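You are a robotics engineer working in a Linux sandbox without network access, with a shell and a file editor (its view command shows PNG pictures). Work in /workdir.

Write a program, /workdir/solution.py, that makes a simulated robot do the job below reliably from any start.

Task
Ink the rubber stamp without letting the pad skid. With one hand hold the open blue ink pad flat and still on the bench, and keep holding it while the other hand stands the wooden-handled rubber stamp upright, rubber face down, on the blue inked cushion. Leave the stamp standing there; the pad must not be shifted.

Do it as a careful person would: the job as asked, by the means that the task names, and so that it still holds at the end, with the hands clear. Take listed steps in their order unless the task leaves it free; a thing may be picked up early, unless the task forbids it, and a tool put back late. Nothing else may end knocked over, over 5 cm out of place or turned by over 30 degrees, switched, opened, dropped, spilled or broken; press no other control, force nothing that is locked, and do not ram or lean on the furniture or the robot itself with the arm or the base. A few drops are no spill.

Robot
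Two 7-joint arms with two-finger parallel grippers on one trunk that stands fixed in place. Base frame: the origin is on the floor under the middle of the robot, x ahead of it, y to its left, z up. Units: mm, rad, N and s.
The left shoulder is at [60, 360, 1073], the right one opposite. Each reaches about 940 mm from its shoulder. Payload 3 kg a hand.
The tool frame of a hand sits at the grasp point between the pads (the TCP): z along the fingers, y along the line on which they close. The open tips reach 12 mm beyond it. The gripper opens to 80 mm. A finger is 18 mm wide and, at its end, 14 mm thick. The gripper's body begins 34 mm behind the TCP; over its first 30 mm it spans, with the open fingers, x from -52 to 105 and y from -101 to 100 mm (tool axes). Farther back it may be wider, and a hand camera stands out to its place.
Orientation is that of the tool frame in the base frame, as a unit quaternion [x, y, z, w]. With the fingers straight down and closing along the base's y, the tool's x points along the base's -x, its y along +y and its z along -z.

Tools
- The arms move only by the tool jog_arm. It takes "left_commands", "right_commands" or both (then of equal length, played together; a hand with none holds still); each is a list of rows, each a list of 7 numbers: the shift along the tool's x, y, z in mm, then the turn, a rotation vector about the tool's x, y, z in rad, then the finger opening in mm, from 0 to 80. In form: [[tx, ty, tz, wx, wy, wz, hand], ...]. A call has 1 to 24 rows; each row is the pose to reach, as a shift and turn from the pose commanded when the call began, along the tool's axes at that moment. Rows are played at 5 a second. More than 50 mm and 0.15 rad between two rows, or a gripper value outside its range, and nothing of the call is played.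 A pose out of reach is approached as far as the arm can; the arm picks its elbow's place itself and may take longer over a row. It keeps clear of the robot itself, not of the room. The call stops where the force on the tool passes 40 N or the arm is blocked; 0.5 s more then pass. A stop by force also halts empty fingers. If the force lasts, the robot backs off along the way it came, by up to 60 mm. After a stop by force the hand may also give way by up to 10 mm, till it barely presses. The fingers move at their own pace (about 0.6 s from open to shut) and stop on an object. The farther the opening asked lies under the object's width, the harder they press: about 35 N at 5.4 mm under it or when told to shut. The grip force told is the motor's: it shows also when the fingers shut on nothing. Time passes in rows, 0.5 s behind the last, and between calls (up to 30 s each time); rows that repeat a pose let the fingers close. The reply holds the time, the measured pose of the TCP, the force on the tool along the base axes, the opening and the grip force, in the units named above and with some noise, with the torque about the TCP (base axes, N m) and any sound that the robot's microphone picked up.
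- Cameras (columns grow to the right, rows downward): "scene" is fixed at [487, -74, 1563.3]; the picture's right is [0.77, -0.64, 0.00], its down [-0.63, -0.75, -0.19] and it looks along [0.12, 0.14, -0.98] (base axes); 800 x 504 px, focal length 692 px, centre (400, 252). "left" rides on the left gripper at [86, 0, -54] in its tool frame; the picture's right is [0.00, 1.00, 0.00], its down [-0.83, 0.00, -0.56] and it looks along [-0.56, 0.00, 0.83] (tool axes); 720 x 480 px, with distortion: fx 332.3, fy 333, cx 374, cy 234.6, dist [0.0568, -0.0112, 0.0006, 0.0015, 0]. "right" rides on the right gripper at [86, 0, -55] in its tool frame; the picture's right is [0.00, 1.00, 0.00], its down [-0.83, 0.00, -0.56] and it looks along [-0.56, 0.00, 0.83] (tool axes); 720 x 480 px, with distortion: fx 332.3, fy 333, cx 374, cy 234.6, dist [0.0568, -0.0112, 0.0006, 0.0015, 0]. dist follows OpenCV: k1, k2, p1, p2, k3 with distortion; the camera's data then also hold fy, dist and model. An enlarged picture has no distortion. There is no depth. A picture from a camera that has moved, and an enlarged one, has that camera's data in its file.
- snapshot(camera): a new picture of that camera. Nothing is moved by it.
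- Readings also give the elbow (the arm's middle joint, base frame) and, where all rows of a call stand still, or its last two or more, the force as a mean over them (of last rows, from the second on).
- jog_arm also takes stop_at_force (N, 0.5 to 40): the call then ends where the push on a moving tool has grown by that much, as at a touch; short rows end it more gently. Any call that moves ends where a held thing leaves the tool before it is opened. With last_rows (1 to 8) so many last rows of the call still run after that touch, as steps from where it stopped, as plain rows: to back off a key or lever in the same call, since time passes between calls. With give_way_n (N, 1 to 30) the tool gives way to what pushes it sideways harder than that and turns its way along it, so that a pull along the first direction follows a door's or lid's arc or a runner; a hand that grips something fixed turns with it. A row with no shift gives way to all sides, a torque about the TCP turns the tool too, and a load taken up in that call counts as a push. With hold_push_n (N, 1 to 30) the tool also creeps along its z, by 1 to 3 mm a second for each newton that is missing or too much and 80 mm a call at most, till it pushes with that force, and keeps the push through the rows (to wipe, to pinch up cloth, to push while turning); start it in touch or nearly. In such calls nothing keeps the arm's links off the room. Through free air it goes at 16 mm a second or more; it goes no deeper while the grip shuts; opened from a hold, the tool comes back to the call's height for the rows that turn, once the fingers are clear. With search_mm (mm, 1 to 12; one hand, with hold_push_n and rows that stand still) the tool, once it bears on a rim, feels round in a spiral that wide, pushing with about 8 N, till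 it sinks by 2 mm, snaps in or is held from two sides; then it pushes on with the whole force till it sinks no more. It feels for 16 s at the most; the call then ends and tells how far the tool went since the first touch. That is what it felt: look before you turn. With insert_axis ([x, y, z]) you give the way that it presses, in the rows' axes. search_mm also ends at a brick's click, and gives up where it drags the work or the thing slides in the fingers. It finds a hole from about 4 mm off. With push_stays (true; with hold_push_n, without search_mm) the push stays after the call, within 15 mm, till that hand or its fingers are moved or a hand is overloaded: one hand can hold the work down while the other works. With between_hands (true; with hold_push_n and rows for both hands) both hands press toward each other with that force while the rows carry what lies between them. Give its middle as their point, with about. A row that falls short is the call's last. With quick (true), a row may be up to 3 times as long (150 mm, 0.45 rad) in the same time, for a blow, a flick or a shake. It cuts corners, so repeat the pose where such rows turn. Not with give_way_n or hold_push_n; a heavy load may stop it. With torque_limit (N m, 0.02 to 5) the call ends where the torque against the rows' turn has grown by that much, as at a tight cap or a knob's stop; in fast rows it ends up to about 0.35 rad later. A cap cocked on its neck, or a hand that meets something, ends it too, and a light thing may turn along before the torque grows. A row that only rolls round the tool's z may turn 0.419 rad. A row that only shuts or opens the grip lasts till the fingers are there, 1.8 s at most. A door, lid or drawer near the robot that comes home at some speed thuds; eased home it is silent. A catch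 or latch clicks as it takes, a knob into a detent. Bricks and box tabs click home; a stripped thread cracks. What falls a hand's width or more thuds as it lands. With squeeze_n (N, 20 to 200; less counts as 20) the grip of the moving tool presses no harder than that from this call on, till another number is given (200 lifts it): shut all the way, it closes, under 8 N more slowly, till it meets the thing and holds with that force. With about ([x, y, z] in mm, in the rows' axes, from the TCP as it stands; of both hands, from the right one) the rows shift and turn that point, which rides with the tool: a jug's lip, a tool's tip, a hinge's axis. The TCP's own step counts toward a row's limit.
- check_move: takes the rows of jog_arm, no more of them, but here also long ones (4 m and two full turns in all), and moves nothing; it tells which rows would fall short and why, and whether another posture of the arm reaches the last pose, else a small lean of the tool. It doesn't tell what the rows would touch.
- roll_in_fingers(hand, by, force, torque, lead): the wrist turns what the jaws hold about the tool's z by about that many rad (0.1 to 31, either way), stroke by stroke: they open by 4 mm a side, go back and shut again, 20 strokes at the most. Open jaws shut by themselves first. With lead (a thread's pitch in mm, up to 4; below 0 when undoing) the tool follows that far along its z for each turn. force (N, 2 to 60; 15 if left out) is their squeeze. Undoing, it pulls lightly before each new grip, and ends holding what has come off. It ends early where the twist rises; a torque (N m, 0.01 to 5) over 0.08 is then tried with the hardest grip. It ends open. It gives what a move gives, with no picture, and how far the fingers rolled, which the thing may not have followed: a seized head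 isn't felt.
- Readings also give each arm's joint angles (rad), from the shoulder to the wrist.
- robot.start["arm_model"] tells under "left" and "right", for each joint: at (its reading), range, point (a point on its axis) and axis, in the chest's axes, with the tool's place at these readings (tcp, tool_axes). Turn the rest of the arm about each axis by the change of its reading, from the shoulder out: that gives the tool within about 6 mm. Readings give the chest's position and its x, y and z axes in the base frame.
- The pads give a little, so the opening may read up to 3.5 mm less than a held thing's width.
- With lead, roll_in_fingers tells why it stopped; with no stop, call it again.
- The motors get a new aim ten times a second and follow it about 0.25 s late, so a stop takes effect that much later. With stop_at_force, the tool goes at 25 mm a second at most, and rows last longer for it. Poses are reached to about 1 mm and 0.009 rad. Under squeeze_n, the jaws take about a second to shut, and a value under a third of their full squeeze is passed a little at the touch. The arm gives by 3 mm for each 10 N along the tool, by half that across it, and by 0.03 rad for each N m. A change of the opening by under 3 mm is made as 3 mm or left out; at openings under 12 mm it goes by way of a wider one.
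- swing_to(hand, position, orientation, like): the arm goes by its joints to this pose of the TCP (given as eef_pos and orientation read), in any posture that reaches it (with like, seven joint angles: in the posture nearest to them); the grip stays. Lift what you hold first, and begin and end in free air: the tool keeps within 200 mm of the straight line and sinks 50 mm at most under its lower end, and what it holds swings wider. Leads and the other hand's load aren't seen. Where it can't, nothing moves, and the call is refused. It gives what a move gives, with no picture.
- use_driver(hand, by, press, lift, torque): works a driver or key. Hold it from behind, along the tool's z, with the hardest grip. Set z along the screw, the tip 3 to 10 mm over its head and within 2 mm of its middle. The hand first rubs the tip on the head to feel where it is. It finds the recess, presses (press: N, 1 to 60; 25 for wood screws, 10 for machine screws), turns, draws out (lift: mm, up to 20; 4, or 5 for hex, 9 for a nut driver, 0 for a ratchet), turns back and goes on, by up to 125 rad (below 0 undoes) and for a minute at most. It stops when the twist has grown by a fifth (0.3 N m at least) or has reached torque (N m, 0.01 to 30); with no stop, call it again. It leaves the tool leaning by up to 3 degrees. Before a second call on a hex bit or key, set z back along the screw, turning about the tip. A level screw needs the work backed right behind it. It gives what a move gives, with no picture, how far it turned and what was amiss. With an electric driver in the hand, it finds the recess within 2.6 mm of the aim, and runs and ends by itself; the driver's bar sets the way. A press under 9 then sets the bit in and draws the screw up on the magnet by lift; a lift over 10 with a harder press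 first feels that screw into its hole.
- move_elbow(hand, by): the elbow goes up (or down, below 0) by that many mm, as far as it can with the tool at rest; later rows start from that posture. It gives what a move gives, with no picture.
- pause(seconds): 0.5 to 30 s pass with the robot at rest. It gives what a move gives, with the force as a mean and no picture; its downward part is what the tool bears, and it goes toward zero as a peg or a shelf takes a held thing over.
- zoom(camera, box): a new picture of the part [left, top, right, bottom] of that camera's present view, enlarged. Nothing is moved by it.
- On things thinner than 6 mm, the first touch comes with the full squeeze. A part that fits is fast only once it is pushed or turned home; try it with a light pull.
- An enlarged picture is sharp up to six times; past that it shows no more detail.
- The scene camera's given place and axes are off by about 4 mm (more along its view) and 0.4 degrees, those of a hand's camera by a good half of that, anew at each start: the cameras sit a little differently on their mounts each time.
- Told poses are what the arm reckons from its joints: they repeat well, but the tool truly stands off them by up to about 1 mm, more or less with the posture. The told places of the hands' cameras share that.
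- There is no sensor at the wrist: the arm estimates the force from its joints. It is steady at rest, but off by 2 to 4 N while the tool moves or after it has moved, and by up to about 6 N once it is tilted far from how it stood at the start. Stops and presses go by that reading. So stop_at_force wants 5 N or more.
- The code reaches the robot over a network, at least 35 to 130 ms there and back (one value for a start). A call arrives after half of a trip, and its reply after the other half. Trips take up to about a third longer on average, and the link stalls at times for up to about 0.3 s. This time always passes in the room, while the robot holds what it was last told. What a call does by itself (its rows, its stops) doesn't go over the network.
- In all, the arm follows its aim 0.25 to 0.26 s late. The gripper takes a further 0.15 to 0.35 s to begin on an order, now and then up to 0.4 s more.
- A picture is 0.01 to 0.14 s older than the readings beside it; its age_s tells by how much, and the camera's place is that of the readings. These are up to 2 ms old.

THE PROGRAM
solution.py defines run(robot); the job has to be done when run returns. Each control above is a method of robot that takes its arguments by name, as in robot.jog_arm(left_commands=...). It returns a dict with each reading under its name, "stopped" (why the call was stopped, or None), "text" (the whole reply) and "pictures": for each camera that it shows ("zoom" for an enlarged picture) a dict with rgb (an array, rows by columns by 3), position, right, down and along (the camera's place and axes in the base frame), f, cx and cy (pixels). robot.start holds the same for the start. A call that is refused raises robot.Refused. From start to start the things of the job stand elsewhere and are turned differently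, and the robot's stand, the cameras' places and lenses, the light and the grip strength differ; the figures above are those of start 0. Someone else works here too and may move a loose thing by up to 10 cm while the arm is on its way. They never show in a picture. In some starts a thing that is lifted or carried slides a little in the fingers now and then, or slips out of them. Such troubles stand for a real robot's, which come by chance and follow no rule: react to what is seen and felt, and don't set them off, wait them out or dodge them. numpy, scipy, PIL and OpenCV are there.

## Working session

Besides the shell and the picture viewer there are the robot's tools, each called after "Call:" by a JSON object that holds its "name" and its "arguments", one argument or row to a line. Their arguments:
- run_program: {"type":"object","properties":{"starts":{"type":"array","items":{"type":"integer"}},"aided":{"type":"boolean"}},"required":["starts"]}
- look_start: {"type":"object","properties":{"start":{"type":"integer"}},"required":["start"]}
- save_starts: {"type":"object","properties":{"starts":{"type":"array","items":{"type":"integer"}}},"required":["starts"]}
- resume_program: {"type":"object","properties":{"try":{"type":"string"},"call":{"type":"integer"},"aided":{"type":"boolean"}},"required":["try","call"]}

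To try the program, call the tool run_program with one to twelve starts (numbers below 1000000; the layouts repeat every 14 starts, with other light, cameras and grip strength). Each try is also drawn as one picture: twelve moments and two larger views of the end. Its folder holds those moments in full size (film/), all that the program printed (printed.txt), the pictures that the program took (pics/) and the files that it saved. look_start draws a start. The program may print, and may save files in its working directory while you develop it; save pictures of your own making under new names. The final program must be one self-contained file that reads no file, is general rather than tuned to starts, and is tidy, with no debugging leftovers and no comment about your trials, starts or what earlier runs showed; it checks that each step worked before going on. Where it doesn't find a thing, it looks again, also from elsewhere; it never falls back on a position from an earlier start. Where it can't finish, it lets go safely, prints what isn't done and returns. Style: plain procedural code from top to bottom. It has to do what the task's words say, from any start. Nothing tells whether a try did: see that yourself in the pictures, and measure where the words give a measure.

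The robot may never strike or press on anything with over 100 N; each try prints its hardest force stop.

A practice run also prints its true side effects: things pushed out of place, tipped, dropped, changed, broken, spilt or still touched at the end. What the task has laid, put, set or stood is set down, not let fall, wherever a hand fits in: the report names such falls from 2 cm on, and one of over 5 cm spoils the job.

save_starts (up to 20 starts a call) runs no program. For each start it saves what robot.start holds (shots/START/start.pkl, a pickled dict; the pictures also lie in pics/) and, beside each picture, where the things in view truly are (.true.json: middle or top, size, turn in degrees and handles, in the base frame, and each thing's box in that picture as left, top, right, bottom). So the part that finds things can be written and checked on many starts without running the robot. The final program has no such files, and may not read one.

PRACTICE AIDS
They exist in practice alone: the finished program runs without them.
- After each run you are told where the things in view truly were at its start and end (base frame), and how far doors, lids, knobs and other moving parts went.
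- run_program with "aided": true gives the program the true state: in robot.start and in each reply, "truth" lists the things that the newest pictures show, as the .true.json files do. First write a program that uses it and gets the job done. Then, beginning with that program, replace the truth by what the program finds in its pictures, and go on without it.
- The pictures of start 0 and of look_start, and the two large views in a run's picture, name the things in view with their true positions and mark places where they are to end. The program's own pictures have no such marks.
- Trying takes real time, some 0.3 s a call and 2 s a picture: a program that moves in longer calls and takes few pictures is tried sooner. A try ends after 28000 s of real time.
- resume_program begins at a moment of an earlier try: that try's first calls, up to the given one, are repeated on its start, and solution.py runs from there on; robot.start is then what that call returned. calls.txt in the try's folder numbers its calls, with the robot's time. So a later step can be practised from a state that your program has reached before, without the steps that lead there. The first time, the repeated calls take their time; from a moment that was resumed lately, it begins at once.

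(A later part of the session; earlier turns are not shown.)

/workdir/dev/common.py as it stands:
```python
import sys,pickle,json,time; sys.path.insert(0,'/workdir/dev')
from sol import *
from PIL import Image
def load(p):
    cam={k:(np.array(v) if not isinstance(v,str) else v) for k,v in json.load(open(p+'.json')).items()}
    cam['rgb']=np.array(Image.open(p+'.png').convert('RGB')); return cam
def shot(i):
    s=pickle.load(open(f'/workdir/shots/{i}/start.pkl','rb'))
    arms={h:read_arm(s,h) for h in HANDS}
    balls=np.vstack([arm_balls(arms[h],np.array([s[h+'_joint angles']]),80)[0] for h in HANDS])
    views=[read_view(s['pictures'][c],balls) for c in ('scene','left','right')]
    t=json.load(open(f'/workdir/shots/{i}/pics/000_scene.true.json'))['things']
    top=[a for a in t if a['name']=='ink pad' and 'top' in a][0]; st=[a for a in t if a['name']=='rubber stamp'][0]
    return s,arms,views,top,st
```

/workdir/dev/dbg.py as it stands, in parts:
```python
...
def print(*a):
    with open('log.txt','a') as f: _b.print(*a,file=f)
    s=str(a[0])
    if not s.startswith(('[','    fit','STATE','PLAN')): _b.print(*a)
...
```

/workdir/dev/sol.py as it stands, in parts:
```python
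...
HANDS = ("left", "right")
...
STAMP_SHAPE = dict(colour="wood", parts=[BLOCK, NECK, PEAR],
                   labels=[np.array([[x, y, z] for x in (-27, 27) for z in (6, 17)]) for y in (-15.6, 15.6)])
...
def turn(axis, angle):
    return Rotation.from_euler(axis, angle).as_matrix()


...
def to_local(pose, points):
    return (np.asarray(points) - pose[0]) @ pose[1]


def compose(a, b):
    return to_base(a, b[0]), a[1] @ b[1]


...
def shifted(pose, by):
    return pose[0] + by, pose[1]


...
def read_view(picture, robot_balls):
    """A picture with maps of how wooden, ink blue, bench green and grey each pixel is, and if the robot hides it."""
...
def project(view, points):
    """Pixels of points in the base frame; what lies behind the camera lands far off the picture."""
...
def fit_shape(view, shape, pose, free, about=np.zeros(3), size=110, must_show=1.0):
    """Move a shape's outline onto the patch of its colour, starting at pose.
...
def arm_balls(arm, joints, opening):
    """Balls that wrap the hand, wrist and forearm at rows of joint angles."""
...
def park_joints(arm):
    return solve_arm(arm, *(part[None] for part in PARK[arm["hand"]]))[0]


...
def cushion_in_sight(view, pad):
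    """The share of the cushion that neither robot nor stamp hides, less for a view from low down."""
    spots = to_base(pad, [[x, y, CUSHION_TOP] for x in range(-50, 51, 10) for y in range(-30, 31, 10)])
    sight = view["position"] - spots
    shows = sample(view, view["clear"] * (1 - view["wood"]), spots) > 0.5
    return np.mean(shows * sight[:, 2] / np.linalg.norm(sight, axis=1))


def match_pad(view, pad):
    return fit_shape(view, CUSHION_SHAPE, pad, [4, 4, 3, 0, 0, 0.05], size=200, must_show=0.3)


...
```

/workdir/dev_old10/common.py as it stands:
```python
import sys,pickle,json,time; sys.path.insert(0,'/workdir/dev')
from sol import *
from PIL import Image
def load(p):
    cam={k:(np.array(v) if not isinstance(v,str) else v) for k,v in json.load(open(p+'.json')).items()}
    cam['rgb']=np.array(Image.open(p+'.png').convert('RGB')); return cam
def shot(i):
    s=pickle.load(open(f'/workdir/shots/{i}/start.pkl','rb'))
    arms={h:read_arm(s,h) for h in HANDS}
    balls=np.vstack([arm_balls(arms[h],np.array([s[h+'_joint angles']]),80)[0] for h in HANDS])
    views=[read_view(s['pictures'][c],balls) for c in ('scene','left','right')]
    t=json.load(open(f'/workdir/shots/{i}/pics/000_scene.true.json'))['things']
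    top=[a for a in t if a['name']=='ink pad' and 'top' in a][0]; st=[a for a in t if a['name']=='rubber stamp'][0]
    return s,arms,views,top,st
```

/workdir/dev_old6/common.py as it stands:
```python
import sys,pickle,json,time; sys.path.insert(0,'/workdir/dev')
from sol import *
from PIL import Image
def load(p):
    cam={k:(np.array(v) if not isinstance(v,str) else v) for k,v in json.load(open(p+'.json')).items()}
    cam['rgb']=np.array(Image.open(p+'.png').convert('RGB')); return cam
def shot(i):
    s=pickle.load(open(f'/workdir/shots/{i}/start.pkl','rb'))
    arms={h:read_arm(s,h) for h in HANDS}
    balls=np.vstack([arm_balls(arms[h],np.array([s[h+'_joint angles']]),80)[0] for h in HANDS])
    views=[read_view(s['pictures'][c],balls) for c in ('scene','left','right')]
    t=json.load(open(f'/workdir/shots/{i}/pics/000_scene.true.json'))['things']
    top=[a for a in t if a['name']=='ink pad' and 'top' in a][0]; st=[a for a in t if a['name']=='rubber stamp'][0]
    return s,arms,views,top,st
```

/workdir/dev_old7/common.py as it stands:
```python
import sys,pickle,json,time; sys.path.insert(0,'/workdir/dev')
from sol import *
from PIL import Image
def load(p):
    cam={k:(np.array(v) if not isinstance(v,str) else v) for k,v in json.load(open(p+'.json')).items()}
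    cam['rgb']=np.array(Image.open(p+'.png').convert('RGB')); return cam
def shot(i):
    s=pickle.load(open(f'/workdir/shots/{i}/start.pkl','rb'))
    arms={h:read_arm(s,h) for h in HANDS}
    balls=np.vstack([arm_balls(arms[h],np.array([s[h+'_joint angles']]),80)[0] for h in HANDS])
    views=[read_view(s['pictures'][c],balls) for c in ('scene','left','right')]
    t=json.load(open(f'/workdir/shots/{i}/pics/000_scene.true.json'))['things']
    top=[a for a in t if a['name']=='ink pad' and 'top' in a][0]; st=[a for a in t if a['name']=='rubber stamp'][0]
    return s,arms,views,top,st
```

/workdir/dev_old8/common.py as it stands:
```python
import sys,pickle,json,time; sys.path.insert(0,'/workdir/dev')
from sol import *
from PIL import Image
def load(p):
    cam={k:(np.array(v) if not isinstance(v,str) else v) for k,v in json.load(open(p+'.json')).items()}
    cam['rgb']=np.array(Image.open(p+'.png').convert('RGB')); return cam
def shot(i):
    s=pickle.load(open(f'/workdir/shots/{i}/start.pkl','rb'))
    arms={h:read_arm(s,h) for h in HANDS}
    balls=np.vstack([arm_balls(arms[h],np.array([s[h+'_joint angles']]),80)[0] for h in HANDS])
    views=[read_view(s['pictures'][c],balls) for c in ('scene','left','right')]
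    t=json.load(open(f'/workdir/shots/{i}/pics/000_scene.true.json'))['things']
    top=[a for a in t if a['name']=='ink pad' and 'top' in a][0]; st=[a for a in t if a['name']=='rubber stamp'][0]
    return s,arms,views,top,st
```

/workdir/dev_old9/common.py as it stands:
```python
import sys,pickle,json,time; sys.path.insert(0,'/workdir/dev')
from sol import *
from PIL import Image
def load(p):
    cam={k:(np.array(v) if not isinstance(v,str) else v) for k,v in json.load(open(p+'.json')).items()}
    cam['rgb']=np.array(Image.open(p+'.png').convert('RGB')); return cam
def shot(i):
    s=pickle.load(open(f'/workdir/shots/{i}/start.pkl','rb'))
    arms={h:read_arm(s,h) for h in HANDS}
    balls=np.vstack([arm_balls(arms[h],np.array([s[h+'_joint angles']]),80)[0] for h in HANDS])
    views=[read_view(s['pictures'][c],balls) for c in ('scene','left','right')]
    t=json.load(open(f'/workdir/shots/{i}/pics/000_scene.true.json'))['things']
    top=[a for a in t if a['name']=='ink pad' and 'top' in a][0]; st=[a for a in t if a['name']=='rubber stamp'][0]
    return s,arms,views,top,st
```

Call:
{"name": "run_program", "arguments": {
  "starts": [274,275,276,277,278,279,280,281,282,283,284,285]
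}}

```text
start 274: the program ran to its end; ended at 75 s after 36 calls; force stops 0; side effects: none; picture: runs/063_start274/film.png
truly, at the start (base frame, mm): ink pad middle [837.0, -14.0, 728.0], turned 21.0 degrees; rubber stamp middle [748.0, 164.0, 759.0], turned 130.0 degrees; ink pad top [850.0, -48.0, 734.0], turned 21.0 degrees; marker pen middle [850.0, -260.0, 729.0], turned 0.0 degrees; based vacuum jug middle [733.0, -498.0, 841.0], turned 78.0 degrees
truly, at the end (base frame, mm): ink pad middle [838.0, -15.0, 728.0], turned 21.0 degrees; rubber stamp middle [843.0, -50.0, 773.0], turned -159.0 degrees; ink pad top [851.0, -48.0, 734.0], turned 21.0 degrees; jug base middle [728.0, -522.0, 960.0], turned 78.0 degrees; based vacuum jug middle [733.0, -498.0, 841.0], turned 78.0 degrees; jug lid middle [729.0, -519.0, 729.0], turned to 0.0 degrees (shut 0.0, open 70.0)
truly, parts that move: jug lid turns from 0 (shut) to 70 (open) degrees: 0 at the start, 0 to 0 on the way, 0 at the end
Done: the stamp stands on the cushion.

start 275: the program ran to its end; ended at 70 s after 38 calls; force stops 0; side effects: none; picture: runs/063_start275/film.png
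truly, at the start (base frame, mm): ink pad middle [729.0, -18.0, 728.0], turned 107.0 degrees; rubber stamp middle [681.0, 209.0, 759.0], turned 120.0 degrees; ink pad top [764.0, -7.0, 734.0], turned 107.0 degrees; marker pen middle [800.0, -260.0, 729.0], turned 0.0 degrees; based vacuum jug middle [683.0, -498.0, 841.0], turned 78.0 degrees; jug lid middle [679.0, -519.0, 729.0], turned to 0.0 degrees (shut 0.0, open 70.0)
truly, at the end (base frame, mm): ink pad middle [730.0, -17.0, 728.0], turned 107.0 degrees; rubber stamp middle [762.0, 4.0, 773.0], turned 108.0 degrees; ink pad top [764.0, -7.0, 734.0], turned 107.0 degrees; jug base middle [678.0, -522.0, 960.0], turned 78.0 degrees; based vacuum jug middle [683.0, -498.0, 841.0], turned 78.0 degrees; jug lid middle [679.0, -519.0, 729.0], turned to 0.0 degrees (shut 0.0, open 70.0)
truly, parts that move: jug lid turns from 0 (shut) to 70 (open) degrees: 0 at the start, 0 to 0 on the way, 0 at the end
Done: the stamp stands on the cushion.

start 276: the program ran to its end; ended at 74 s after 36 calls; force stops 0; side effects: none; picture: runs/063_start276/film.png
truly, at the start (base frame, mm): ink pad middle [731.0, 178.0, 728.0], turned -93.0 degrees; rubber stamp middle [596.0, 242.0, 759.0], turned -70.0 degrees; ink pad top [695.0, 180.0, 734.0], turned -93.0 degrees; marker pen middle [750.0, -210.0, 729.0], turned 0.0 degrees; based vacuum jug middle [633.0, -448.0, 841.0], turned 78.0 degrees; jug lid middle [629.0, -469.0, 729.0], turned to 0.0 degrees (shut 0.0, open 70.0)
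truly, at the end (base frame, mm): ink pad middle [732.0, 178.0, 728.0], turned -93.0 degrees; rubber stamp middle [693.0, 167.0, 773.0], turned -95.0 degrees; ink pad top [696.0, 180.0, 734.0], turned -93.0 degrees; jug base middle [628.0, -472.0, 960.0], turned 78.0 degrees; based vacuum jug middle [633.0, -448.0, 841.0], turned 78.0 degrees; jug lid middle [629.0, -469.0, 729.0], turned to 0.0 degrees (shut 0.0, open 70.0); socket wrench middle [638.0, -638.0, 756.0], turned -136.0 degrees
truly, parts that move: jug lid turns from 0 (shut) to 70 (open) degrees: 0 at the start, 0 to 0 on the way, 0 at the end
Done: the stamp stands on the cushion.

start 277: the program ran to its end; ended at 79 s after 39 calls; force stops 0; side effects: none; picture: runs/063_start277/film.png
truly, at the start (base frame, mm): ink pad middle [646.0, -117.0, 728.0], turned 104.0 degrees; rubber stamp middle [739.0, 348.0, 759.0], turned -138.0 degrees; ink pad top [681.0, -108.0, 734.0], turned 104.0 degrees; marker pen middle [750.0, -260.0, 729.0], turned 0.0 degrees; based vacuum jug middle [633.0, -498.0, 841.0], turned 78.0 degrees; jug lid middle [629.0, -519.0, 729.0], turned to 0.0 degrees (shut 0.0, open 70.0); socket wrench middle [950.0, 60.0, 756.0], turned -10.0 degrees
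truly, at the end (base frame, mm): ink pad middle [647.0, -117.0, 728.0], turned 104.0 degrees; rubber stamp middle [682.0, -95.0, 773.0], turned 99.0 degrees; ink pad top [682.0, -109.0, 734.0], turned 104.0 degrees; jug base middle [628.0, -522.0, 960.0], turned 78.0 degrees; based vacuum jug middle [633.0, -498.0, 841.0], turned 78.0 degrees; jug lid middle [629.0, -519.0, 729.0], turned to 0.0 degrees (shut 0.0, open 70.0); socket wrench middle [638.0, -688.0, 756.0], turned -136.0 degrees
truly, parts that move: jug lid turns from 0 (shut) to 70 (open) degrees: 0 at the start, 0 to 0 on the way, 0 at the end
Done: the stamp stands on the cushion.

start 278: the program ran to its end; ended at 86 s after 35 calls; force stops 0; side effects: none; picture: runs/063_start278/film.png
truly, at the start (base frame, mm): ink pad middle [792.0, -76.0, 728.0], turned 86.0 degrees; rubber stamp middle [619.0, 197.0, 759.0], turned 3.0 degrees; ink pad top [828.0, -78.0, 734.0], turned 86.0 degrees; marker pen middle [750.0, -260.0, 729.0], turned 0.0 degrees; based vacuum jug middle [633.0, -498.0, 841.0], turned 78.0 degrees; jug lid middle [629.0, -519.0, 729.0], turned to 0.0 degrees (shut 0.0, open 70.0)
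truly, at the end (base frame, mm): ink pad middle [794.0, -77.0, 728.0], turned 86.0 degrees; rubber stamp middle [829.0, -87.0, 773.0], turned 86.0 degrees; ink pad top [830.0, -79.0, 734.0], turned 86.0 degrees; jug base middle [628.0, -522.0, 960.0], turned 78.0 degrees; based vacuum jug middle [633.0, -498.0, 841.0], turned 78.0 degrees; jug lid middle [629.0, -519.0, 729.0], turned to 0.0 degrees (shut 0.0, open 70.0); socket wrench middle [638.0, -688.0, 756.0], turned -136.0 degrees
truly, parts that move: jug lid turns from 0 (shut) to 70 (open) degrees: 0 at the start, 0 to 0 on the way, 0 at the end
Done: the stamp stands on the cushion.

start 279: the program ran to its end; ended at 80 s after 39 calls; force stops 0; side effects: none; picture: runs/063_start279/film.png
truly, at the start (base frame, mm): ink pad middle [714.0, -38.0, 728.0], turned 34.0 degrees; rubber stamp middle [725.0, 104.0, 759.0], turned 11.0 degrees; ink pad top [735.0, -68.0, 734.0], turned 34.0 degrees; jug base middle [728.0, -522.0, 960.0], turned 78.0 degrees; marker pen middle [850.0, -260.0, 729.0], turned 0.0 degrees; based vacuum jug middle [733.0, -498.0, 841.0], turned 78.0 degrees
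truly, at the end (base frame, mm): ink pad middle [714.0, -38.0, 728.0], turned 35.0 degrees; rubber stamp middle [736.0, -68.0, 773.0], turned 34.0 degrees; ink pad top [735.0, -68.0, 734.0], turned 35.0 degrees; jug base middle [728.0, -522.0, 960.0], turned 78.0 degrees; based vacuum jug middle [733.0, -498.0, 841.0], turned 78.0 degrees; jug lid middle [729.0, -519.0, 729.0], turned to 0.0 degrees (shut 0.0, open 70.0)
truly, parts that move: jug lid turns from 0 (shut) to 70 (open) degrees: 0 at the start, 0 to 0 on the way, 0 at the end
Done: the stamp stands on the cushion.

start 280: the program ran to its end; ended at 239 s after 130 calls; force stops 0; side effects: none; picture: runs/063_start280/film.png
truly, at the start (base frame, mm): ink pad middle [605.0, 35.0, 728.0], turned 11.0 degrees; rubber stamp middle [762.0, 11.0, 759.0], turned 49.0 degrees; ink pad top [612.0, -1.0, 734.0], turned 11.0 degrees; jug base middle [628.0, -522.0, 960.0], turned 78.0 degrees; based vacuum jug middle [633.0, -498.0, 841.0], turned 78.0 degrees; marker pen middle [750.0, -260.0, 729.0], turned 0.0 degrees; jug lid middle [629.0, -519.0, 729.0], turned to 0.0 degrees (shut 0.0, open 70.0)
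truly, at the end (base frame, mm): ink pad middle [609.0, 35.0, 728.0], turned 11.0 degrees; rubber stamp middle [614.0, -2.0, 773.0], turned 9.0 degrees; ink pad top [616.0, 0.0, 734.0], turned 11.0 degrees; jug base middle [628.0, -522.0, 960.0], turned 78.0 degrees; based vacuum jug middle [633.0, -498.0, 841.0], turned 78.0 degrees; jug lid middle [629.0, -519.0, 729.0], turned to 0.0 degrees (shut 0.0, open 70.0); socket wrench middle [638.0, -688.0, 756.0], turned -136.0 degrees
truly, parts that move: jug lid turns from 0 (shut) to 70 (open) degrees: 0 at the start, 0 to 0 on the way, 0 at the end
Setback: the stamp doesn't stand on the cushion
Setback: the pad isn't where it was
Done: the stamp stands on the cushion.

start 281: the program ran to its end; ended at 81 s after 36 calls; force stops 0; side effects: none; picture: runs/063_start281/film.png
truly, at the start (base frame, mm): ink pad middle [715.0, 26.0, 728.0], turned 88.0 degrees; rubber stamp middle [726.0, 158.0, 759.0], turned 64.0 degrees; ink pad top [751.0, 25.0, 734.0], turned 88.0 degrees; marker pen middle [850.0, -260.0, 729.0], turned 0.0 degrees; based vacuum jug middle [733.0, -498.0, 841.0], turned 78.0 degrees
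truly, at the end (base frame, mm): ink pad middle [716.0, 26.0, 728.0], turned 88.0 degrees; rubber stamp middle [751.0, 24.0, 773.0], turned 88.0 degrees; ink pad top [752.0, 25.0, 734.0], turned 88.0 degrees; jug base middle [728.0, -522.0, 960.0], turned 78.0 degrees; based vacuum jug middle [733.0, -498.0, 841.0], turned 78.0 degrees; jug lid middle [729.0, -519.0, 729.0], turned to 0.0 degrees (shut 0.0, open 70.0)
truly, parts that move: jug lid turns from 0 (shut) to 70 (open) degrees: 0 at the start, 0 to 0 on the way, 0 at the end
Done: the stamp stands on the cushion.

start 282: the program ran to its end; ended at 133 s after 65 calls; force stops 0; side effects: none; picture: runs/063_start282/film.png
truly, at the start (base frame, mm): ink pad middle [790.0, -49.0, 728.0], turned -89.0 degrees; rubber stamp middle [706.0, 73.0, 759.0], turned -74.0 degrees; ink pad top [754.0, -50.0, 734.0], turned -89.0 degrees; marker pen middle [800.0, -310.0, 729.0], turned 0.0 degrees
truly, at the end (base frame, mm): ink pad middle [762.0, 38.0, 728.0], turned -93.0 degrees; rubber stamp middle [725.0, 50.0, 773.0], turned -91.0 degrees; ink pad top [726.0, 40.0, 734.0], turned -93.0 degrees; jug base middle [678.0, -572.0, 960.0], turned 78.0 degrees; based vacuum jug middle [683.0, -548.0, 841.0], turned 78.0 degrees; jug lid middle [679.0, -569.0, 729.0], turned to 0.0 degrees (shut 0.0, open 70.0)
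truly, parts that move: jug lid turns from 0 (shut) to 70 (open) degrees: 0 at the start, 0 to 0 on the way, 0 at the end
Setback: the pad isn't where it was
Setback: the stamp isn't between the fingers
Done: the stamp stands on the cushion.

start 283: the program ran to its end; ended at 104 s after 48 calls; force stops 0; side effects: none; picture: runs/063_start283/film.png
truly, at the start (base frame, mm): ink pad middle [709.0, -118.0, 728.0], turned -64.0 degrees; rubber stamp middle [678.0, 46.0, 759.0], turned -130.0 degrees; ink pad top [676.0, -134.0, 734.0], turned -64.0 degrees; jug base middle [678.0, -572.0, 960.0], turned 78.0 degrees; based vacuum jug middle [683.0, -548.0, 841.0], turned 78.0 degrees; marker pen middle [800.0, -310.0, 729.0], turned 0.0 degrees; jug lid middle [679.0, -569.0, 729.0], turned to 0.0 degrees (shut 0.0, open 70.0); socket wrench middle [1000.0, 10.0, 756.0], turned -10.0 degrees
truly, at the end (base frame, mm): ink pad middle [692.0, -172.0, 728.0], turned -60.0 degrees; rubber stamp middle [659.0, -191.0, 773.0], turned -60.0 degrees; ink pad top [661.0, -190.0, 734.0], turned -60.0 degrees; jug base middle [678.0, -572.0, 960.0], turned 78.0 degrees; based vacuum jug middle [683.0, -548.0, 841.0], turned 78.0 degrees; jug lid middle [679.0, -569.0, 729.0], turned to 0.0 degrees (shut 0.0, open 70.0)
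truly, parts that move: jug lid turns from 0 (shut) to 70 (open) degrees: 0 at the start, 0 to 0 on the way, 0 at the end
Setback: the pad isn't where it was
Done: the stamp stands on the cushion.

start 284: the program ran to its end; ended at 75 s after 35 calls; force stops 0; side effects: none; picture: runs/063_start284/film.png
truly, at the start (base frame, mm): ink pad middle [710.0, -72.0, 728.0], turned -23.0 degrees; rubber stamp middle [647.0, 147.0, 759.0], turned 170.0 degrees; ink pad top [696.0, -105.0, 734.0], turned -23.0 degrees; jug base middle [628.0, -522.0, 960.0], turned 78.0 degrees; based vacuum jug middle [633.0, -498.0, 841.0], turned 78.0 degrees; marker pen middle [750.0, -260.0, 729.0], turned 0.0 degrees; jug lid middle [629.0, -519.0, 729.0], turned to 0.0 degrees (shut 0.0, open 70.0)
truly, at the end (base frame, mm): ink pad middle [710.0, -72.0, 728.0], turned -23.0 degrees; rubber stamp middle [695.0, -105.0, 773.0], turned 157.0 degrees; ink pad top [696.0, -105.0, 734.0], turned -23.0 degrees; jug base middle [628.0, -522.0, 960.0], turned 78.0 degrees; based vacuum jug middle [633.0, -498.0, 841.0], turned 78.0 degrees; jug lid middle [629.0, -519.0, 729.0], turned to 0.0 degrees (shut 0.0, open 70.0); socket wrench middle [638.0, -688.0, 756.0], turned -136.0 degrees
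truly, parts that move: jug lid turns from 0 (shut) to 70 (open) degrees: 0 at the start, 0 to 0 on the way, 0 at the end
Done: the stamp stands on the cushion.

start 285: the program ran to its end; ended at 74 s after 39 calls; force stops 0; side effects: none; picture: runs/063_start285/film.png
truly, at the start (base frame, mm): ink pad middle [770.0, -71.0, 728.0], turned 113.0 degrees; rubber stamp middle [760.0, 218.0, 759.0], turned 158.0 degrees; ink pad top [803.0, -57.0, 734.0], turned 113.0 degrees; marker pen middle [800.0, -310.0, 729.0], turned 0.0 degrees; based vacuum jug middle [683.0, -548.0, 841.0], turned 78.0 degrees
truly, at the end (base frame, mm): ink pad middle [771.0, -71.0, 728.0], turned 114.0 degrees; rubber stamp middle [802.0, -46.0, 773.0], turned 114.0 degrees; ink pad top [804.0, -57.0, 734.0], turned 114.0 degrees; jug base middle [678.0, -572.0, 960.0], turned 78.0 degrees; based vacuum jug middle [683.0, -548.0, 841.0], turned 78.0 degrees; jug lid middle [679.0, -569.0, 729.0], turned to 0.0 degrees (shut 0.0, open 70.0)
truly, parts that move: jug lid turns from 0 (shut) to 70 (open) degrees: 0 at the start, 0 to 0 on the way, 0 at the end
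Done: the stamp stands on the cushion.
```

View /workdir/runs/062_start264/film.png

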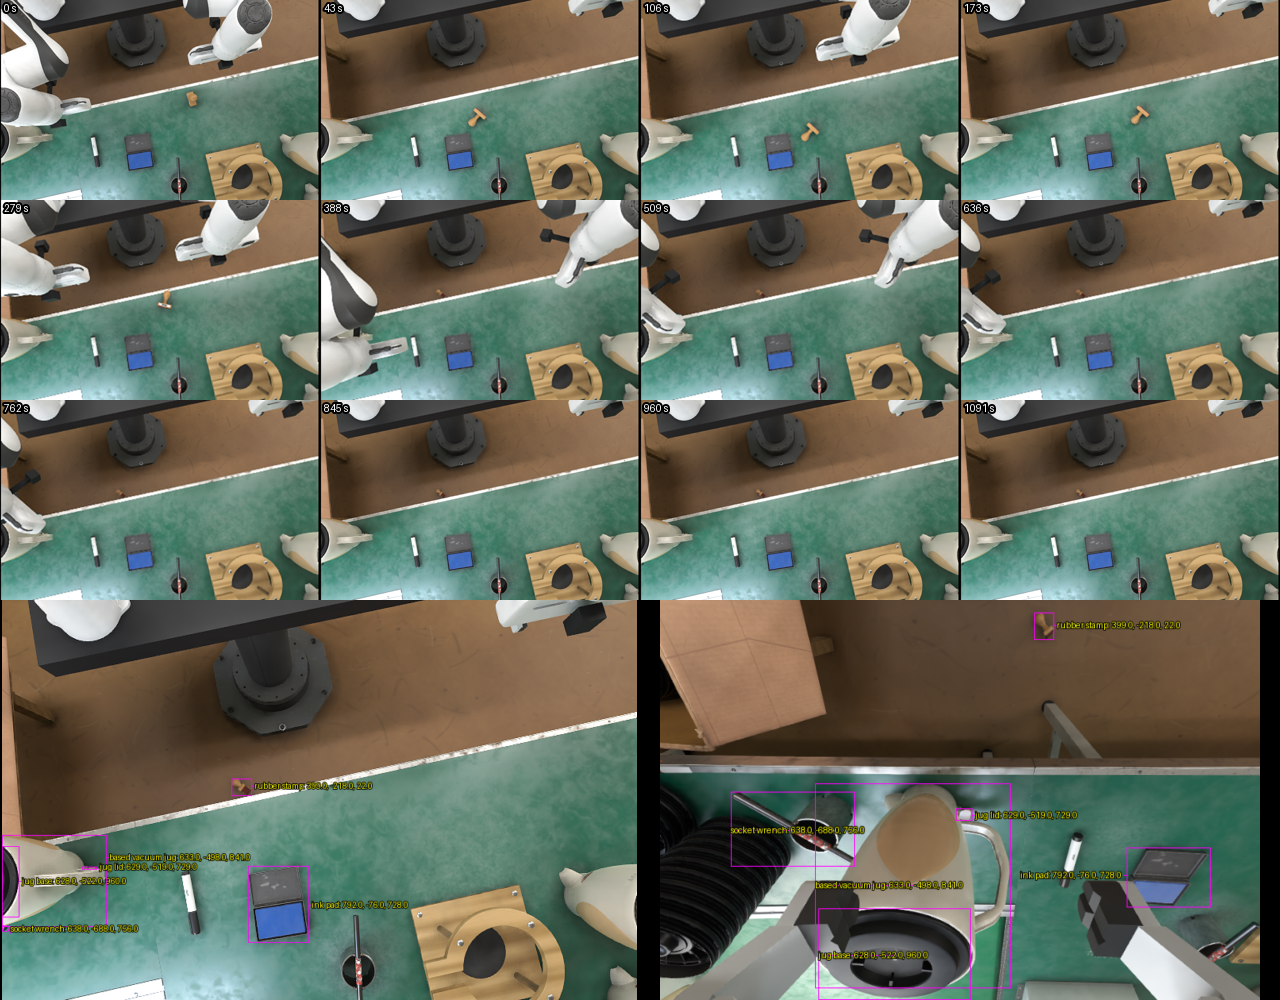

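View /workdir/runs/063_start280/film.png

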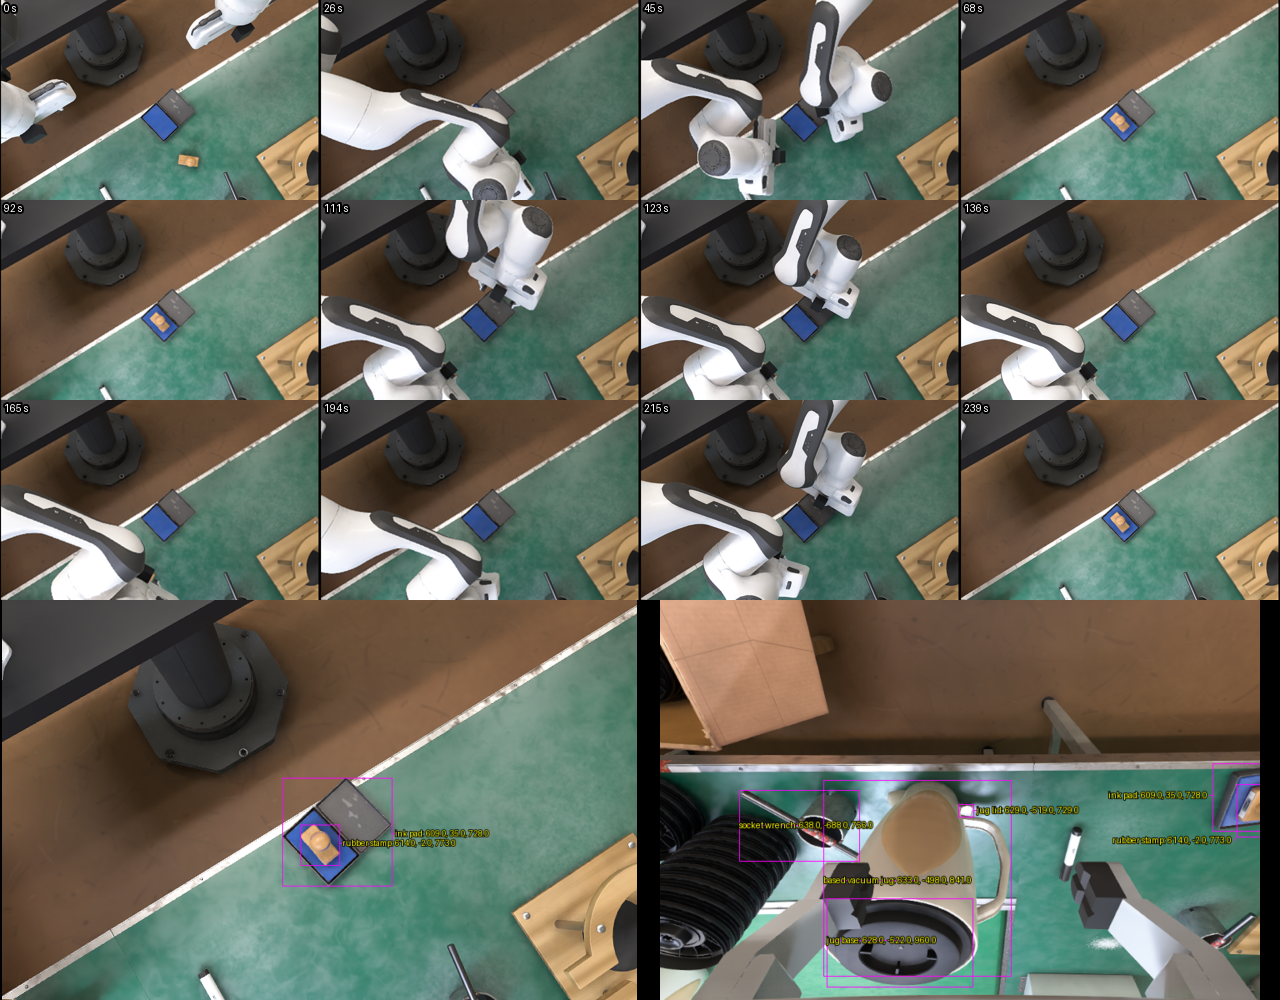

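```bash
cd /workdir; head -100 runs/062_start264/calls.txt | awk '{printf "%s:%s:%s ", $1,$2,substr($4,1,4)}'; echo; ls runs/062_start264/pics | grep png | head -60 | tr '\n' ' '; echo; echo; cat runs/063_start280/calls.txt | awk '{printf "%s:%s:%s ", $1,$2,substr($4,1,4)}'; echo; ls runs/063_start280/pics | grep png | tr '\n' ' '; cat dev/mont.py
```

```text
1:19.5:chec 2:21.4:jog_ 3:25.0:jog_ 4:25.1:snap 5:28.9:jog_ 6:28.9:snap 7:29.9:jog_ 8:31.7:jog_ 9:33.1:jog_ 10:35.4:jog_ 11:37.2:jog_ 12:40.8:jog_ 13:42.4:swin 14:42.5:snap 15:42.6:snap 16:42.7:snap 17:49.7:jog_ 18:51.7:jog_ 19:51.8:snap 20:51.9:snap 21:82.0:chec 22:84.7:jog_ 23:90.1:jog_ 24:90.2:snap 25:92.3:jog_ 26:97.2:jog_ 27:98.7:swin 28:98.7:snap 29:98.8:snap 30:99.0:snap 31:105.5:jog_ 32:107.5:jog_ 33:107.5:snap 34:107.6:snap 35:137.7:chec 36:137.8:chec 37:140.5:jog_ 38:145.9:jog_ 39:146.8:jog_ 40:146.9:snap 41:149.4:jog_ 42:149.5:snap 43:151.2:jog_ 44:152.6:jog_ 45:154.0:jog_ 46:155.6:jog_ 47:157.1:jog_ 48:157.9:jog_ 49:158.0:snap 50:159.9:jog_ 51:160.0:snap 52:163.2:jog_ 53:164.5:jog_ 54:166.1:jog_ 55:168.0:jog_ 56:173.1:jog_ 57:173.2:snap 58:173.3:snap 59:173.4:snap 60:179.3:jog_ 61:182.0:jog_ 62:182.1:snap 63:182.2:snap 64:198.6:chec 65:223.0:chec 66:225.7:jog_ 67:231.9:jog_ 68:231.9:snap 69:234.1:jog_ 70:234.2:snap 71:236.2:jog_ 72:237.7:jog_ 73:239.3:jog_ 74:240.8:jog_ 75:242.2:jog_ 76:245.9:jog_ 77:247.7:jog_ 78:253.0:jog_ 79:255.0:jog_ 80:255.1:snap 81:255.2:snap 82:255.3:snap 83:261.3:jog_ 84:264.0:jog_ 85:264.1:snap 86:264.2:snap 87:279.1:chec 88:303.6:chec 89:306.3:jog_ 90:308.9:jog_ 91:309.0:snap 92:311.3:jog_ 93:311.3:snap 94:313.1:jog_ 95:314.5:jog_ 96:316.1:jog_ 97:317.7:jog_ 98:318.1:jog_ 99:319.9:jog_ 100:322.8:jog_ 
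000_left.png 000_right.png 000_scene.png 006_right.png 008_right.png 019_scene.png 020_left.png 021_right.png 025_left.png 026_right.png 032_right.png 037_scene.png 038_left.png 039_right.png 043_left.png 044_right.png 052_right.png 054_right.png 062_right.png 064_right.png 072_scene.png 073_left.png 074_right.png 077_left.png 078_right.png 085_right.png 087_right.png 099_scene.png 100_left.png 101_right.png 104_left.png 105_right.png 112_left.png 114_left.png 123_scene.png 124_left.png 125_right.png 128_left.png 129_right.png 132_left.png 133_right.png 137_left.png 138_right.png 142_scene.png 143_left.png 144_right.png 147_left.png 148_right.png 151_left.png 152_right.png 156_left.png 157_right.png 160_scene.png 161_left.png 162_right.png 165_left.png 166_right.png 169_left.png 170_right.png 174_left.png 

1:13.2:chec 2:15.4:jog_ 3:19.8:jog_ 4:19.8:snap 5:23.3:jog_ 6:23.3:snap 7:24.4:jog_ 8:26.1:jog_ 9:27.5:jog_ 10:29.8:jog_ 11:34.4:jog_ 12:34.4:snap 13:36.0:jog_ 14:36.0:snap 15:38.6:jog_ 16:38.6:snap 17:38.7:snap 18:40.1:jog_ 19:42.1:jog_ 20:43.3:jog_ 21:45.5:jog_ 22:45.5:snap 23:45.8:snap 24:48.8:jog_ 25:48.9:snap 26:49.2:snap 27:50.4:jog_ 28:53.0:jog_ 29:54.4:jog_ 30:57.5:jog_ 31:61.4:jog_ 32:63.1:jog_ 33:67.7:jog_ 34:67.8:snap 35:67.8:snap 36:67.9:snap 37:68.7:snap 38:68.8:snap 39:68.8:snap 40:91.6:chec 41:97.0:jog_ 42:97.0:snap 43:100.7:jog_ 44:100.8:snap 45:101.9:jog_ 46:104.0:jog_ 47:105.4:jog_ 48:107.7:jog_ 49:110.9:jog_ 50:111.0:snap 51:112.7:jog_ 52:112.7:snap 53:114.8:jog_ 54:114.8:snap 55:114.9:snap 56:115.0:snap 57:116.8:jog_ 58:118.8:jog_ 59:120.0:jog_ 60:122.2:jog_ 61:122.2:snap 62:122.6:snap 63:122.7:snap 64:122.8:snap 65:126.6:jog_ 66:126.6:snap 67:127.1:snap 68:127.6:snap 69:127.7:snap 70:130.8:jog_ 71:132.5:jog_ 72:135.7:jog_ 73:135.7:snap 74:135.8:snap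 75:135.9:snap 76:146.0:chec 77:155.1:chec 78:156.2:jog_ 79:157.0:jog_ 80:157.0:snap 81:158.1:jog_ 82:158.2:snap 83:161.6:jog_ 84:163.2:jog_ 85:164.9:jog_ 86:169.7:jog_ 87:169.7:snap 88:169.8:snap 89:169.9:snap 90:183.7:chec 91:189.1:jog_ 92:190.2:jog_ 93:190.3:snap 94:193.6:jog_ 95:193.6:snap 96:194.7:jog_ 97:196.8:jog_ 98:198.2:jog_ 99:199.5:jog_ 100:202.8:jog_ 101:202.9:snap 102:204.6:jog_ 103:204.6:snap 104:205.0:snap 105:207.4:jog_ 106:207.4:snap 107:207.5:snap 108:207.6:snap 109:209.0:jog_ 110:211.0:jog_ 111:212.2:jog_ 112:214.3:jog_ 113:214.4:snap 114:214.8:snap 115:214.9:snap 116:215.0:snap 117:217.8:jog_ 118:217.8:snap 119:218.2:snap 120:219.6:jog_ 121:222.6:jog_ 122:224.3:jog_ 123:227.5:jog_ 124:232.8:jog_ 125:234.2:swin 126:235.9:jog_ 127:239.1:jog_ 128:239.1:snap 129:239.2:snap 130:239.3:snap 
000_left.png 000_right.png 000_scene.png 006_right.png 008_right.png 016_left.png 018_left.png 020_left.png 021_right.png 028_right.png 029_right.png 031_right.png 032_right.png 043_scene.png 044_left.png 045_right.png 046_scene.png 047_left.png 048_right.png 053_right.png 055_right.png 063_left.png 065_left.png 067_left.png 068_right.png 069_scene.png 075_right.png 076_right.png 077_left.png 078_scene.png 080_right.png 081_right.png 082_left.png 083_scene.png 088_scene.png 089_left.png 090_right.png 097_right.png 099_right.png 105_scene.png 106_left.png 107_right.png 112_right.png 115_right.png 121_left.png 124_left.png 125_right.png 127_left.png 128_right.png 129_scene.png 134_right.png 135_right.png 136_left.png 137_scene.png 139_right.png 140_right.png 150_scene.png 151_left.png 152_right.png import sys,glob
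from PIL import Image, ImageDraw
fs=sys.argv[2:]; n=len(fs); c=int(sys.argv[1]); w=1440//c; h=w*2//3
M=Image.new('RGB',(w*c,h*((n+c-1)//c)))
for k,f in enumerate(fs):
    im=Image.open(f).convert('RGB').resize((w,h),Image.LANCZOS); ImageDraw.Draw(im).text((3,3),f.replace('runs/',''),fill=(255,255,0),font_size=13); M.paste(im,((k%c)*w,(k//c)*h))
M.save('/workdir/pics/a.png')
```

```bash
cd /workdir && R=runs/063_start280/pics; python dev/mont.py 3 $R/043_scene.png $R/044_left.png $R/045_right.png $R/075_right.png $R/076_right.png $R/080_right.png $R/081_right.png $R/082_left.png $R/083_scene.png $R/150_scene.png $R/151_left.png $R/152_right.png; cp pics/a.png pics/b.png; R=runs/062_start264/pics; python dev/mont.py 3 $R/072_scene.png $R/085_right.png $R/087_right.png $R/099_scene.png $R/104_left.png $R/105_right.png $R/112_left.png $R/114_left.png $R/123_scene.png; ls runs/062_start264/film
```

```text
00_0s.png
01_43s.png
02_106s.png
03_173s.png
04_279s.png
05_388s.png
06_509s.png
07_636s.png
08_762s.png
09_845s.png
10_960s.png
11_1091s.png
```

View /workdir/pics/b.png

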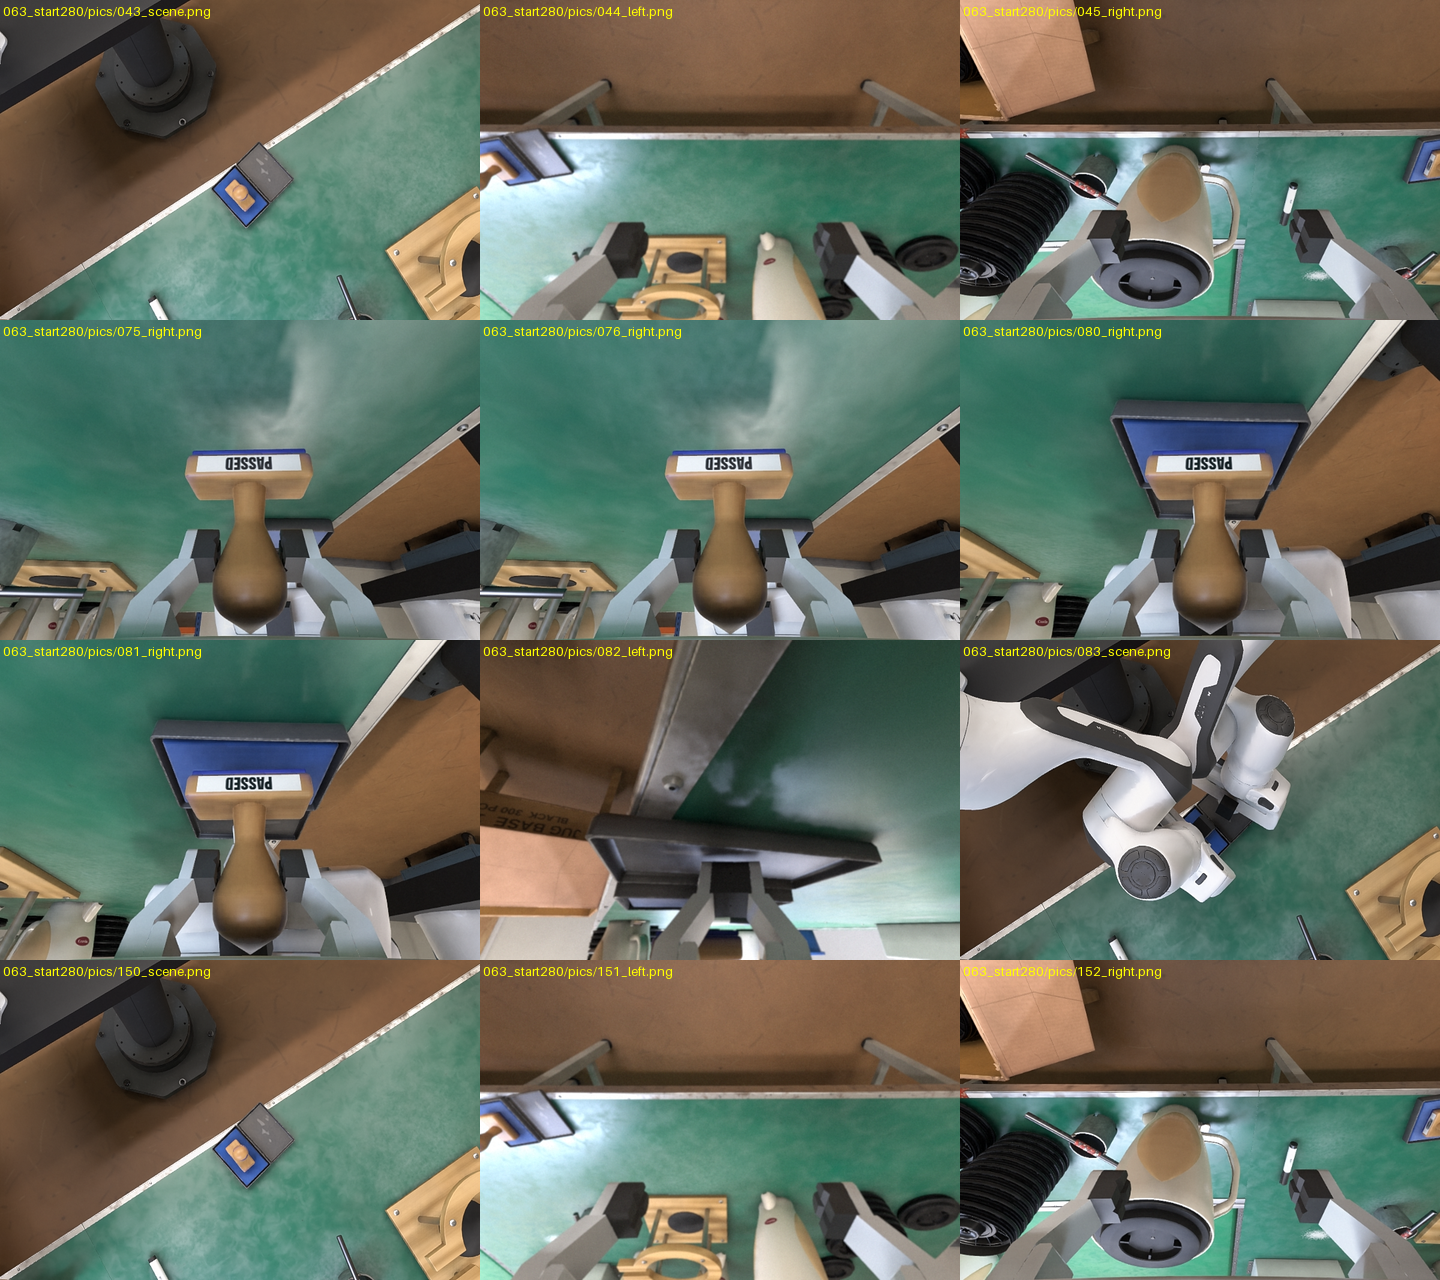

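View /workdir/pics/a.png

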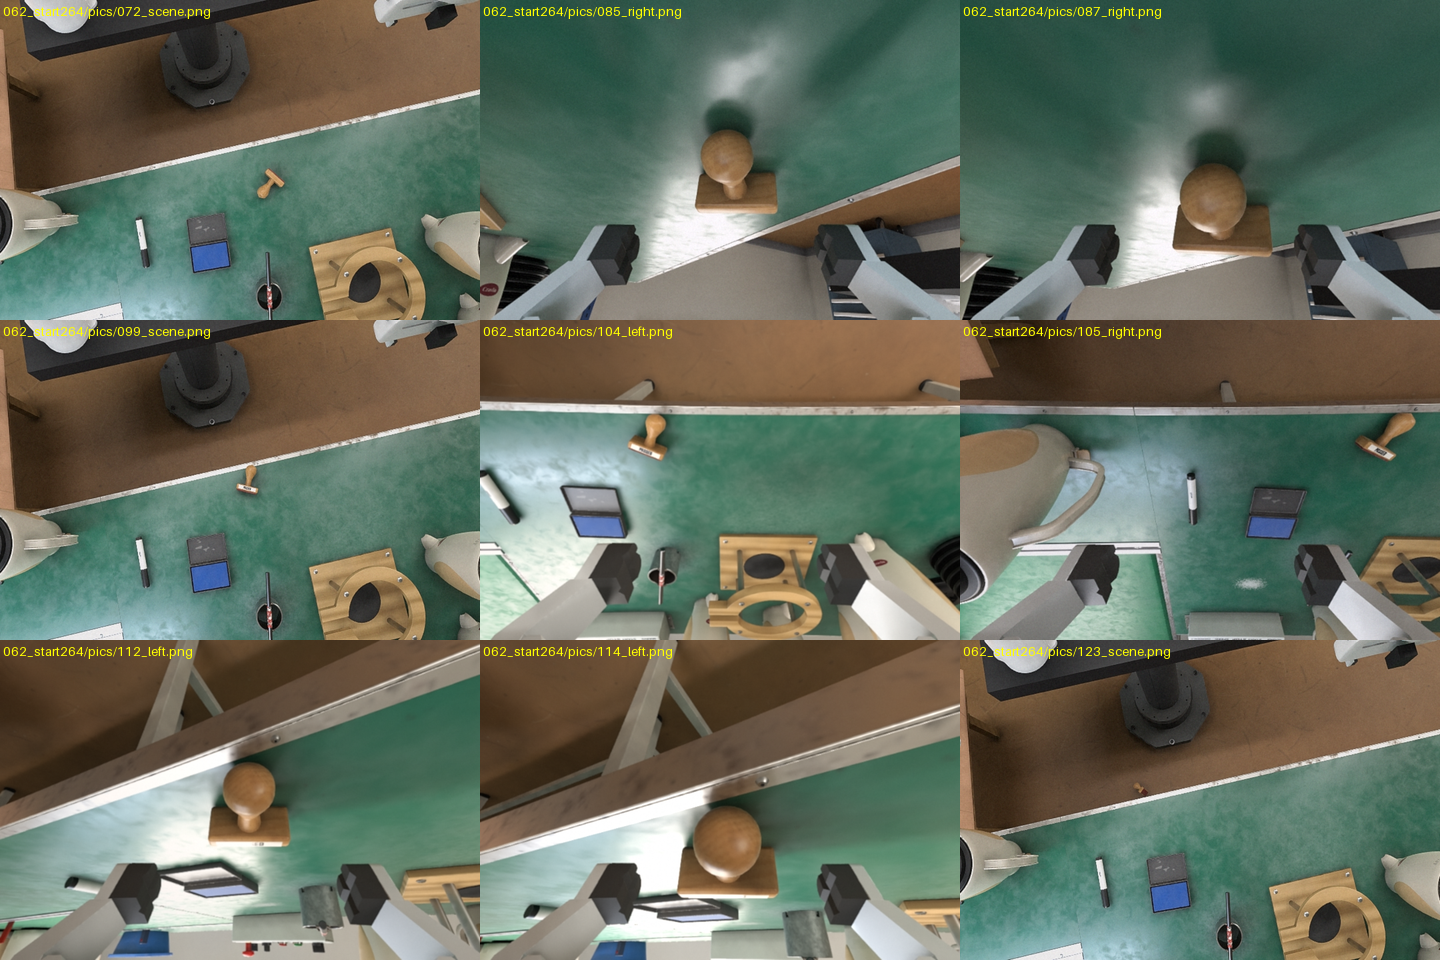

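Call:
{"name": "save_starts", "arguments": {
  "starts": [264,280]
}}

```text
shots/264: start.pkl, pics/000_scene.true.json, pics/000_right.true.json, pics/000_left.true.json
shots/280: start.pkl, pics/000_scene.true.json, pics/000_right.true.json, pics/000_left.true.json
```

```bash
cd /workdir/dev && cat > t34.py <<'E'
from common import *
s,arms,views,top,st=shot(280)
balls=np.vstack([arm_balls(arms[h],park_joints(arms[h]),80)[0] for h in HANDS])
R='/workdir/runs/063_start280/pics/'
true=(np.array([613,-1,720.]),turn('z',np.radians(11)))
ims=[]
for n in ('043_scene','150_scene'):
    v=read_view(load(R+n),balls)
    print(n,'sight',cushion_in_sight(v,true))
    for d in ([0,0,0],[6,0,0],[-6,0,0],[0,6,0],[0,-6,0],[5,5,-5],[-5,-5,-5]):
        pad,pc=match_pad(v,shifted(true,np.array(d)))
        out=[]
        for al in (-10,0,10):
            stp,sc=fit_shape(v,STAMP_SHAPE,compose(pad,(np.array([al,0,14.]),np.eye(3))),[4,4,0,0,0,0.1],size=150)
            out.append((round(sc,2),to_local(pad,stp[0])[:2].round().tolist()))
        print(d,pad[0].round(1),'pc %.2f'%pc,out)
    u,w=np.int32(project(v,true[0])); box=np.s_[w-60:w+60,u-60:u+60]
    ims.append(np.hstack([v['rgb'][box]]+[np.uint8(np.dstack([v[k][box]]*3)*255) for k in ('wood','blue')]))
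Image.fromarray(np.vstack(ims)).resize((1080,720),Image.NEAREST).save('/workdir/pics/a.png')
E
python t34.py
```

```text
043_scene sight 0.7619995627367558
[0, 0, 0] [604.8 -13.1 719.8] pc 0.88 [(0.93, [-2.0, 0.0]), (0.93, [-1.0, -0.0]), (0.93, [-1.0, 0.0])]
[6, 0, 0] [605.4 -13.3 722.9] pc 0.88 [(0.93, [-2.0, 0.0]), (0.93, [-2.0, -0.0]), (0.93, [-1.0, 0.0])]
[-6, 0, 0] [604.9 -13.2 719.4] pc 0.88 [(0.94, [-1.0, 0.0]), (0.94, [-1.0, 0.0]), (0.94, [-1.0, 0.0])]
[0, 6, 0] [601.    9.8 723. ] pc 0.31 [(0.93, [-2.0, -23.0]), (0.93, [-2.0, -23.0]), (0.93, [-2.0, -23.0])]
[0, -6, 0] [605.1 -13.1 720.1] pc 0.88 [(0.93, [-2.0, 0.0]), (0.93, [-2.0, 0.0]), (0.93, [-1.0, -0.0])]
[5, 5, -5] [626.6  -8.2 715.2] pc 0.49 [(0.94, [-24.0, 0.0]), (0.94, [-24.0, 1.0]), (0.94, [-24.0, 0.0])]
[-5, -5, -5] [604.6 -13.  715. ] pc 0.88 [(0.94, [-2.0, 0.0]), (0.94, [-2.0, -0.0]), (0.94, [-1.0, 0.0])]
150_scene sight 0.7619995627367558
[0, 0, 0] [606.6 -12.2 719.3] pc 0.88 [(0.93, [-3.0, -0.0]), (0.93, [-3.0, -0.0]), (0.93, [-3.0, -0.0])]
[6, 0, 0] [606.5 -12.1 719.9] pc 0.88 [(0.93, [-3.0, -1.0]), (0.93, [-3.0, -1.0]), (0.93, [-2.0, -1.0])]
[-6, 0, 0] [606.4 -12.  719.4] pc 0.88 [(0.93, [-2.0, -1.0]), (0.93, [-2.0, -1.0]), (0.93, [-2.0, -1.0])]
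[0, 6, 0] [603.   10.1 722.5] pc 0.33 [(0.93, [-2.0, -23.0]), (0.93, [-2.0, -23.0]), (0.93, [-2.0, -23.0])]
[0, -6, 0] [606.9 -12.4 723.5] pc 0.87 [(0.93, [-2.0, -0.0]), (0.93, [-3.0, -0.0]), (0.93, [-3.0, -0.0])]
[5, 5, -5] [625.3  -7.8 716.1] pc 0.51 [(0.94, [-22.0, -1.0]), (0.94, [-22.0, -1.0]), (0.93, [-22.0, -0.0])]
[-5, -5, -5] [606.2 -12.  715.6] pc 0.88 [(0.94, [-3.0, -1.0]), (0.93, [-3.0, -1.0]), (0.93, [-2.0, -0.0])]
```

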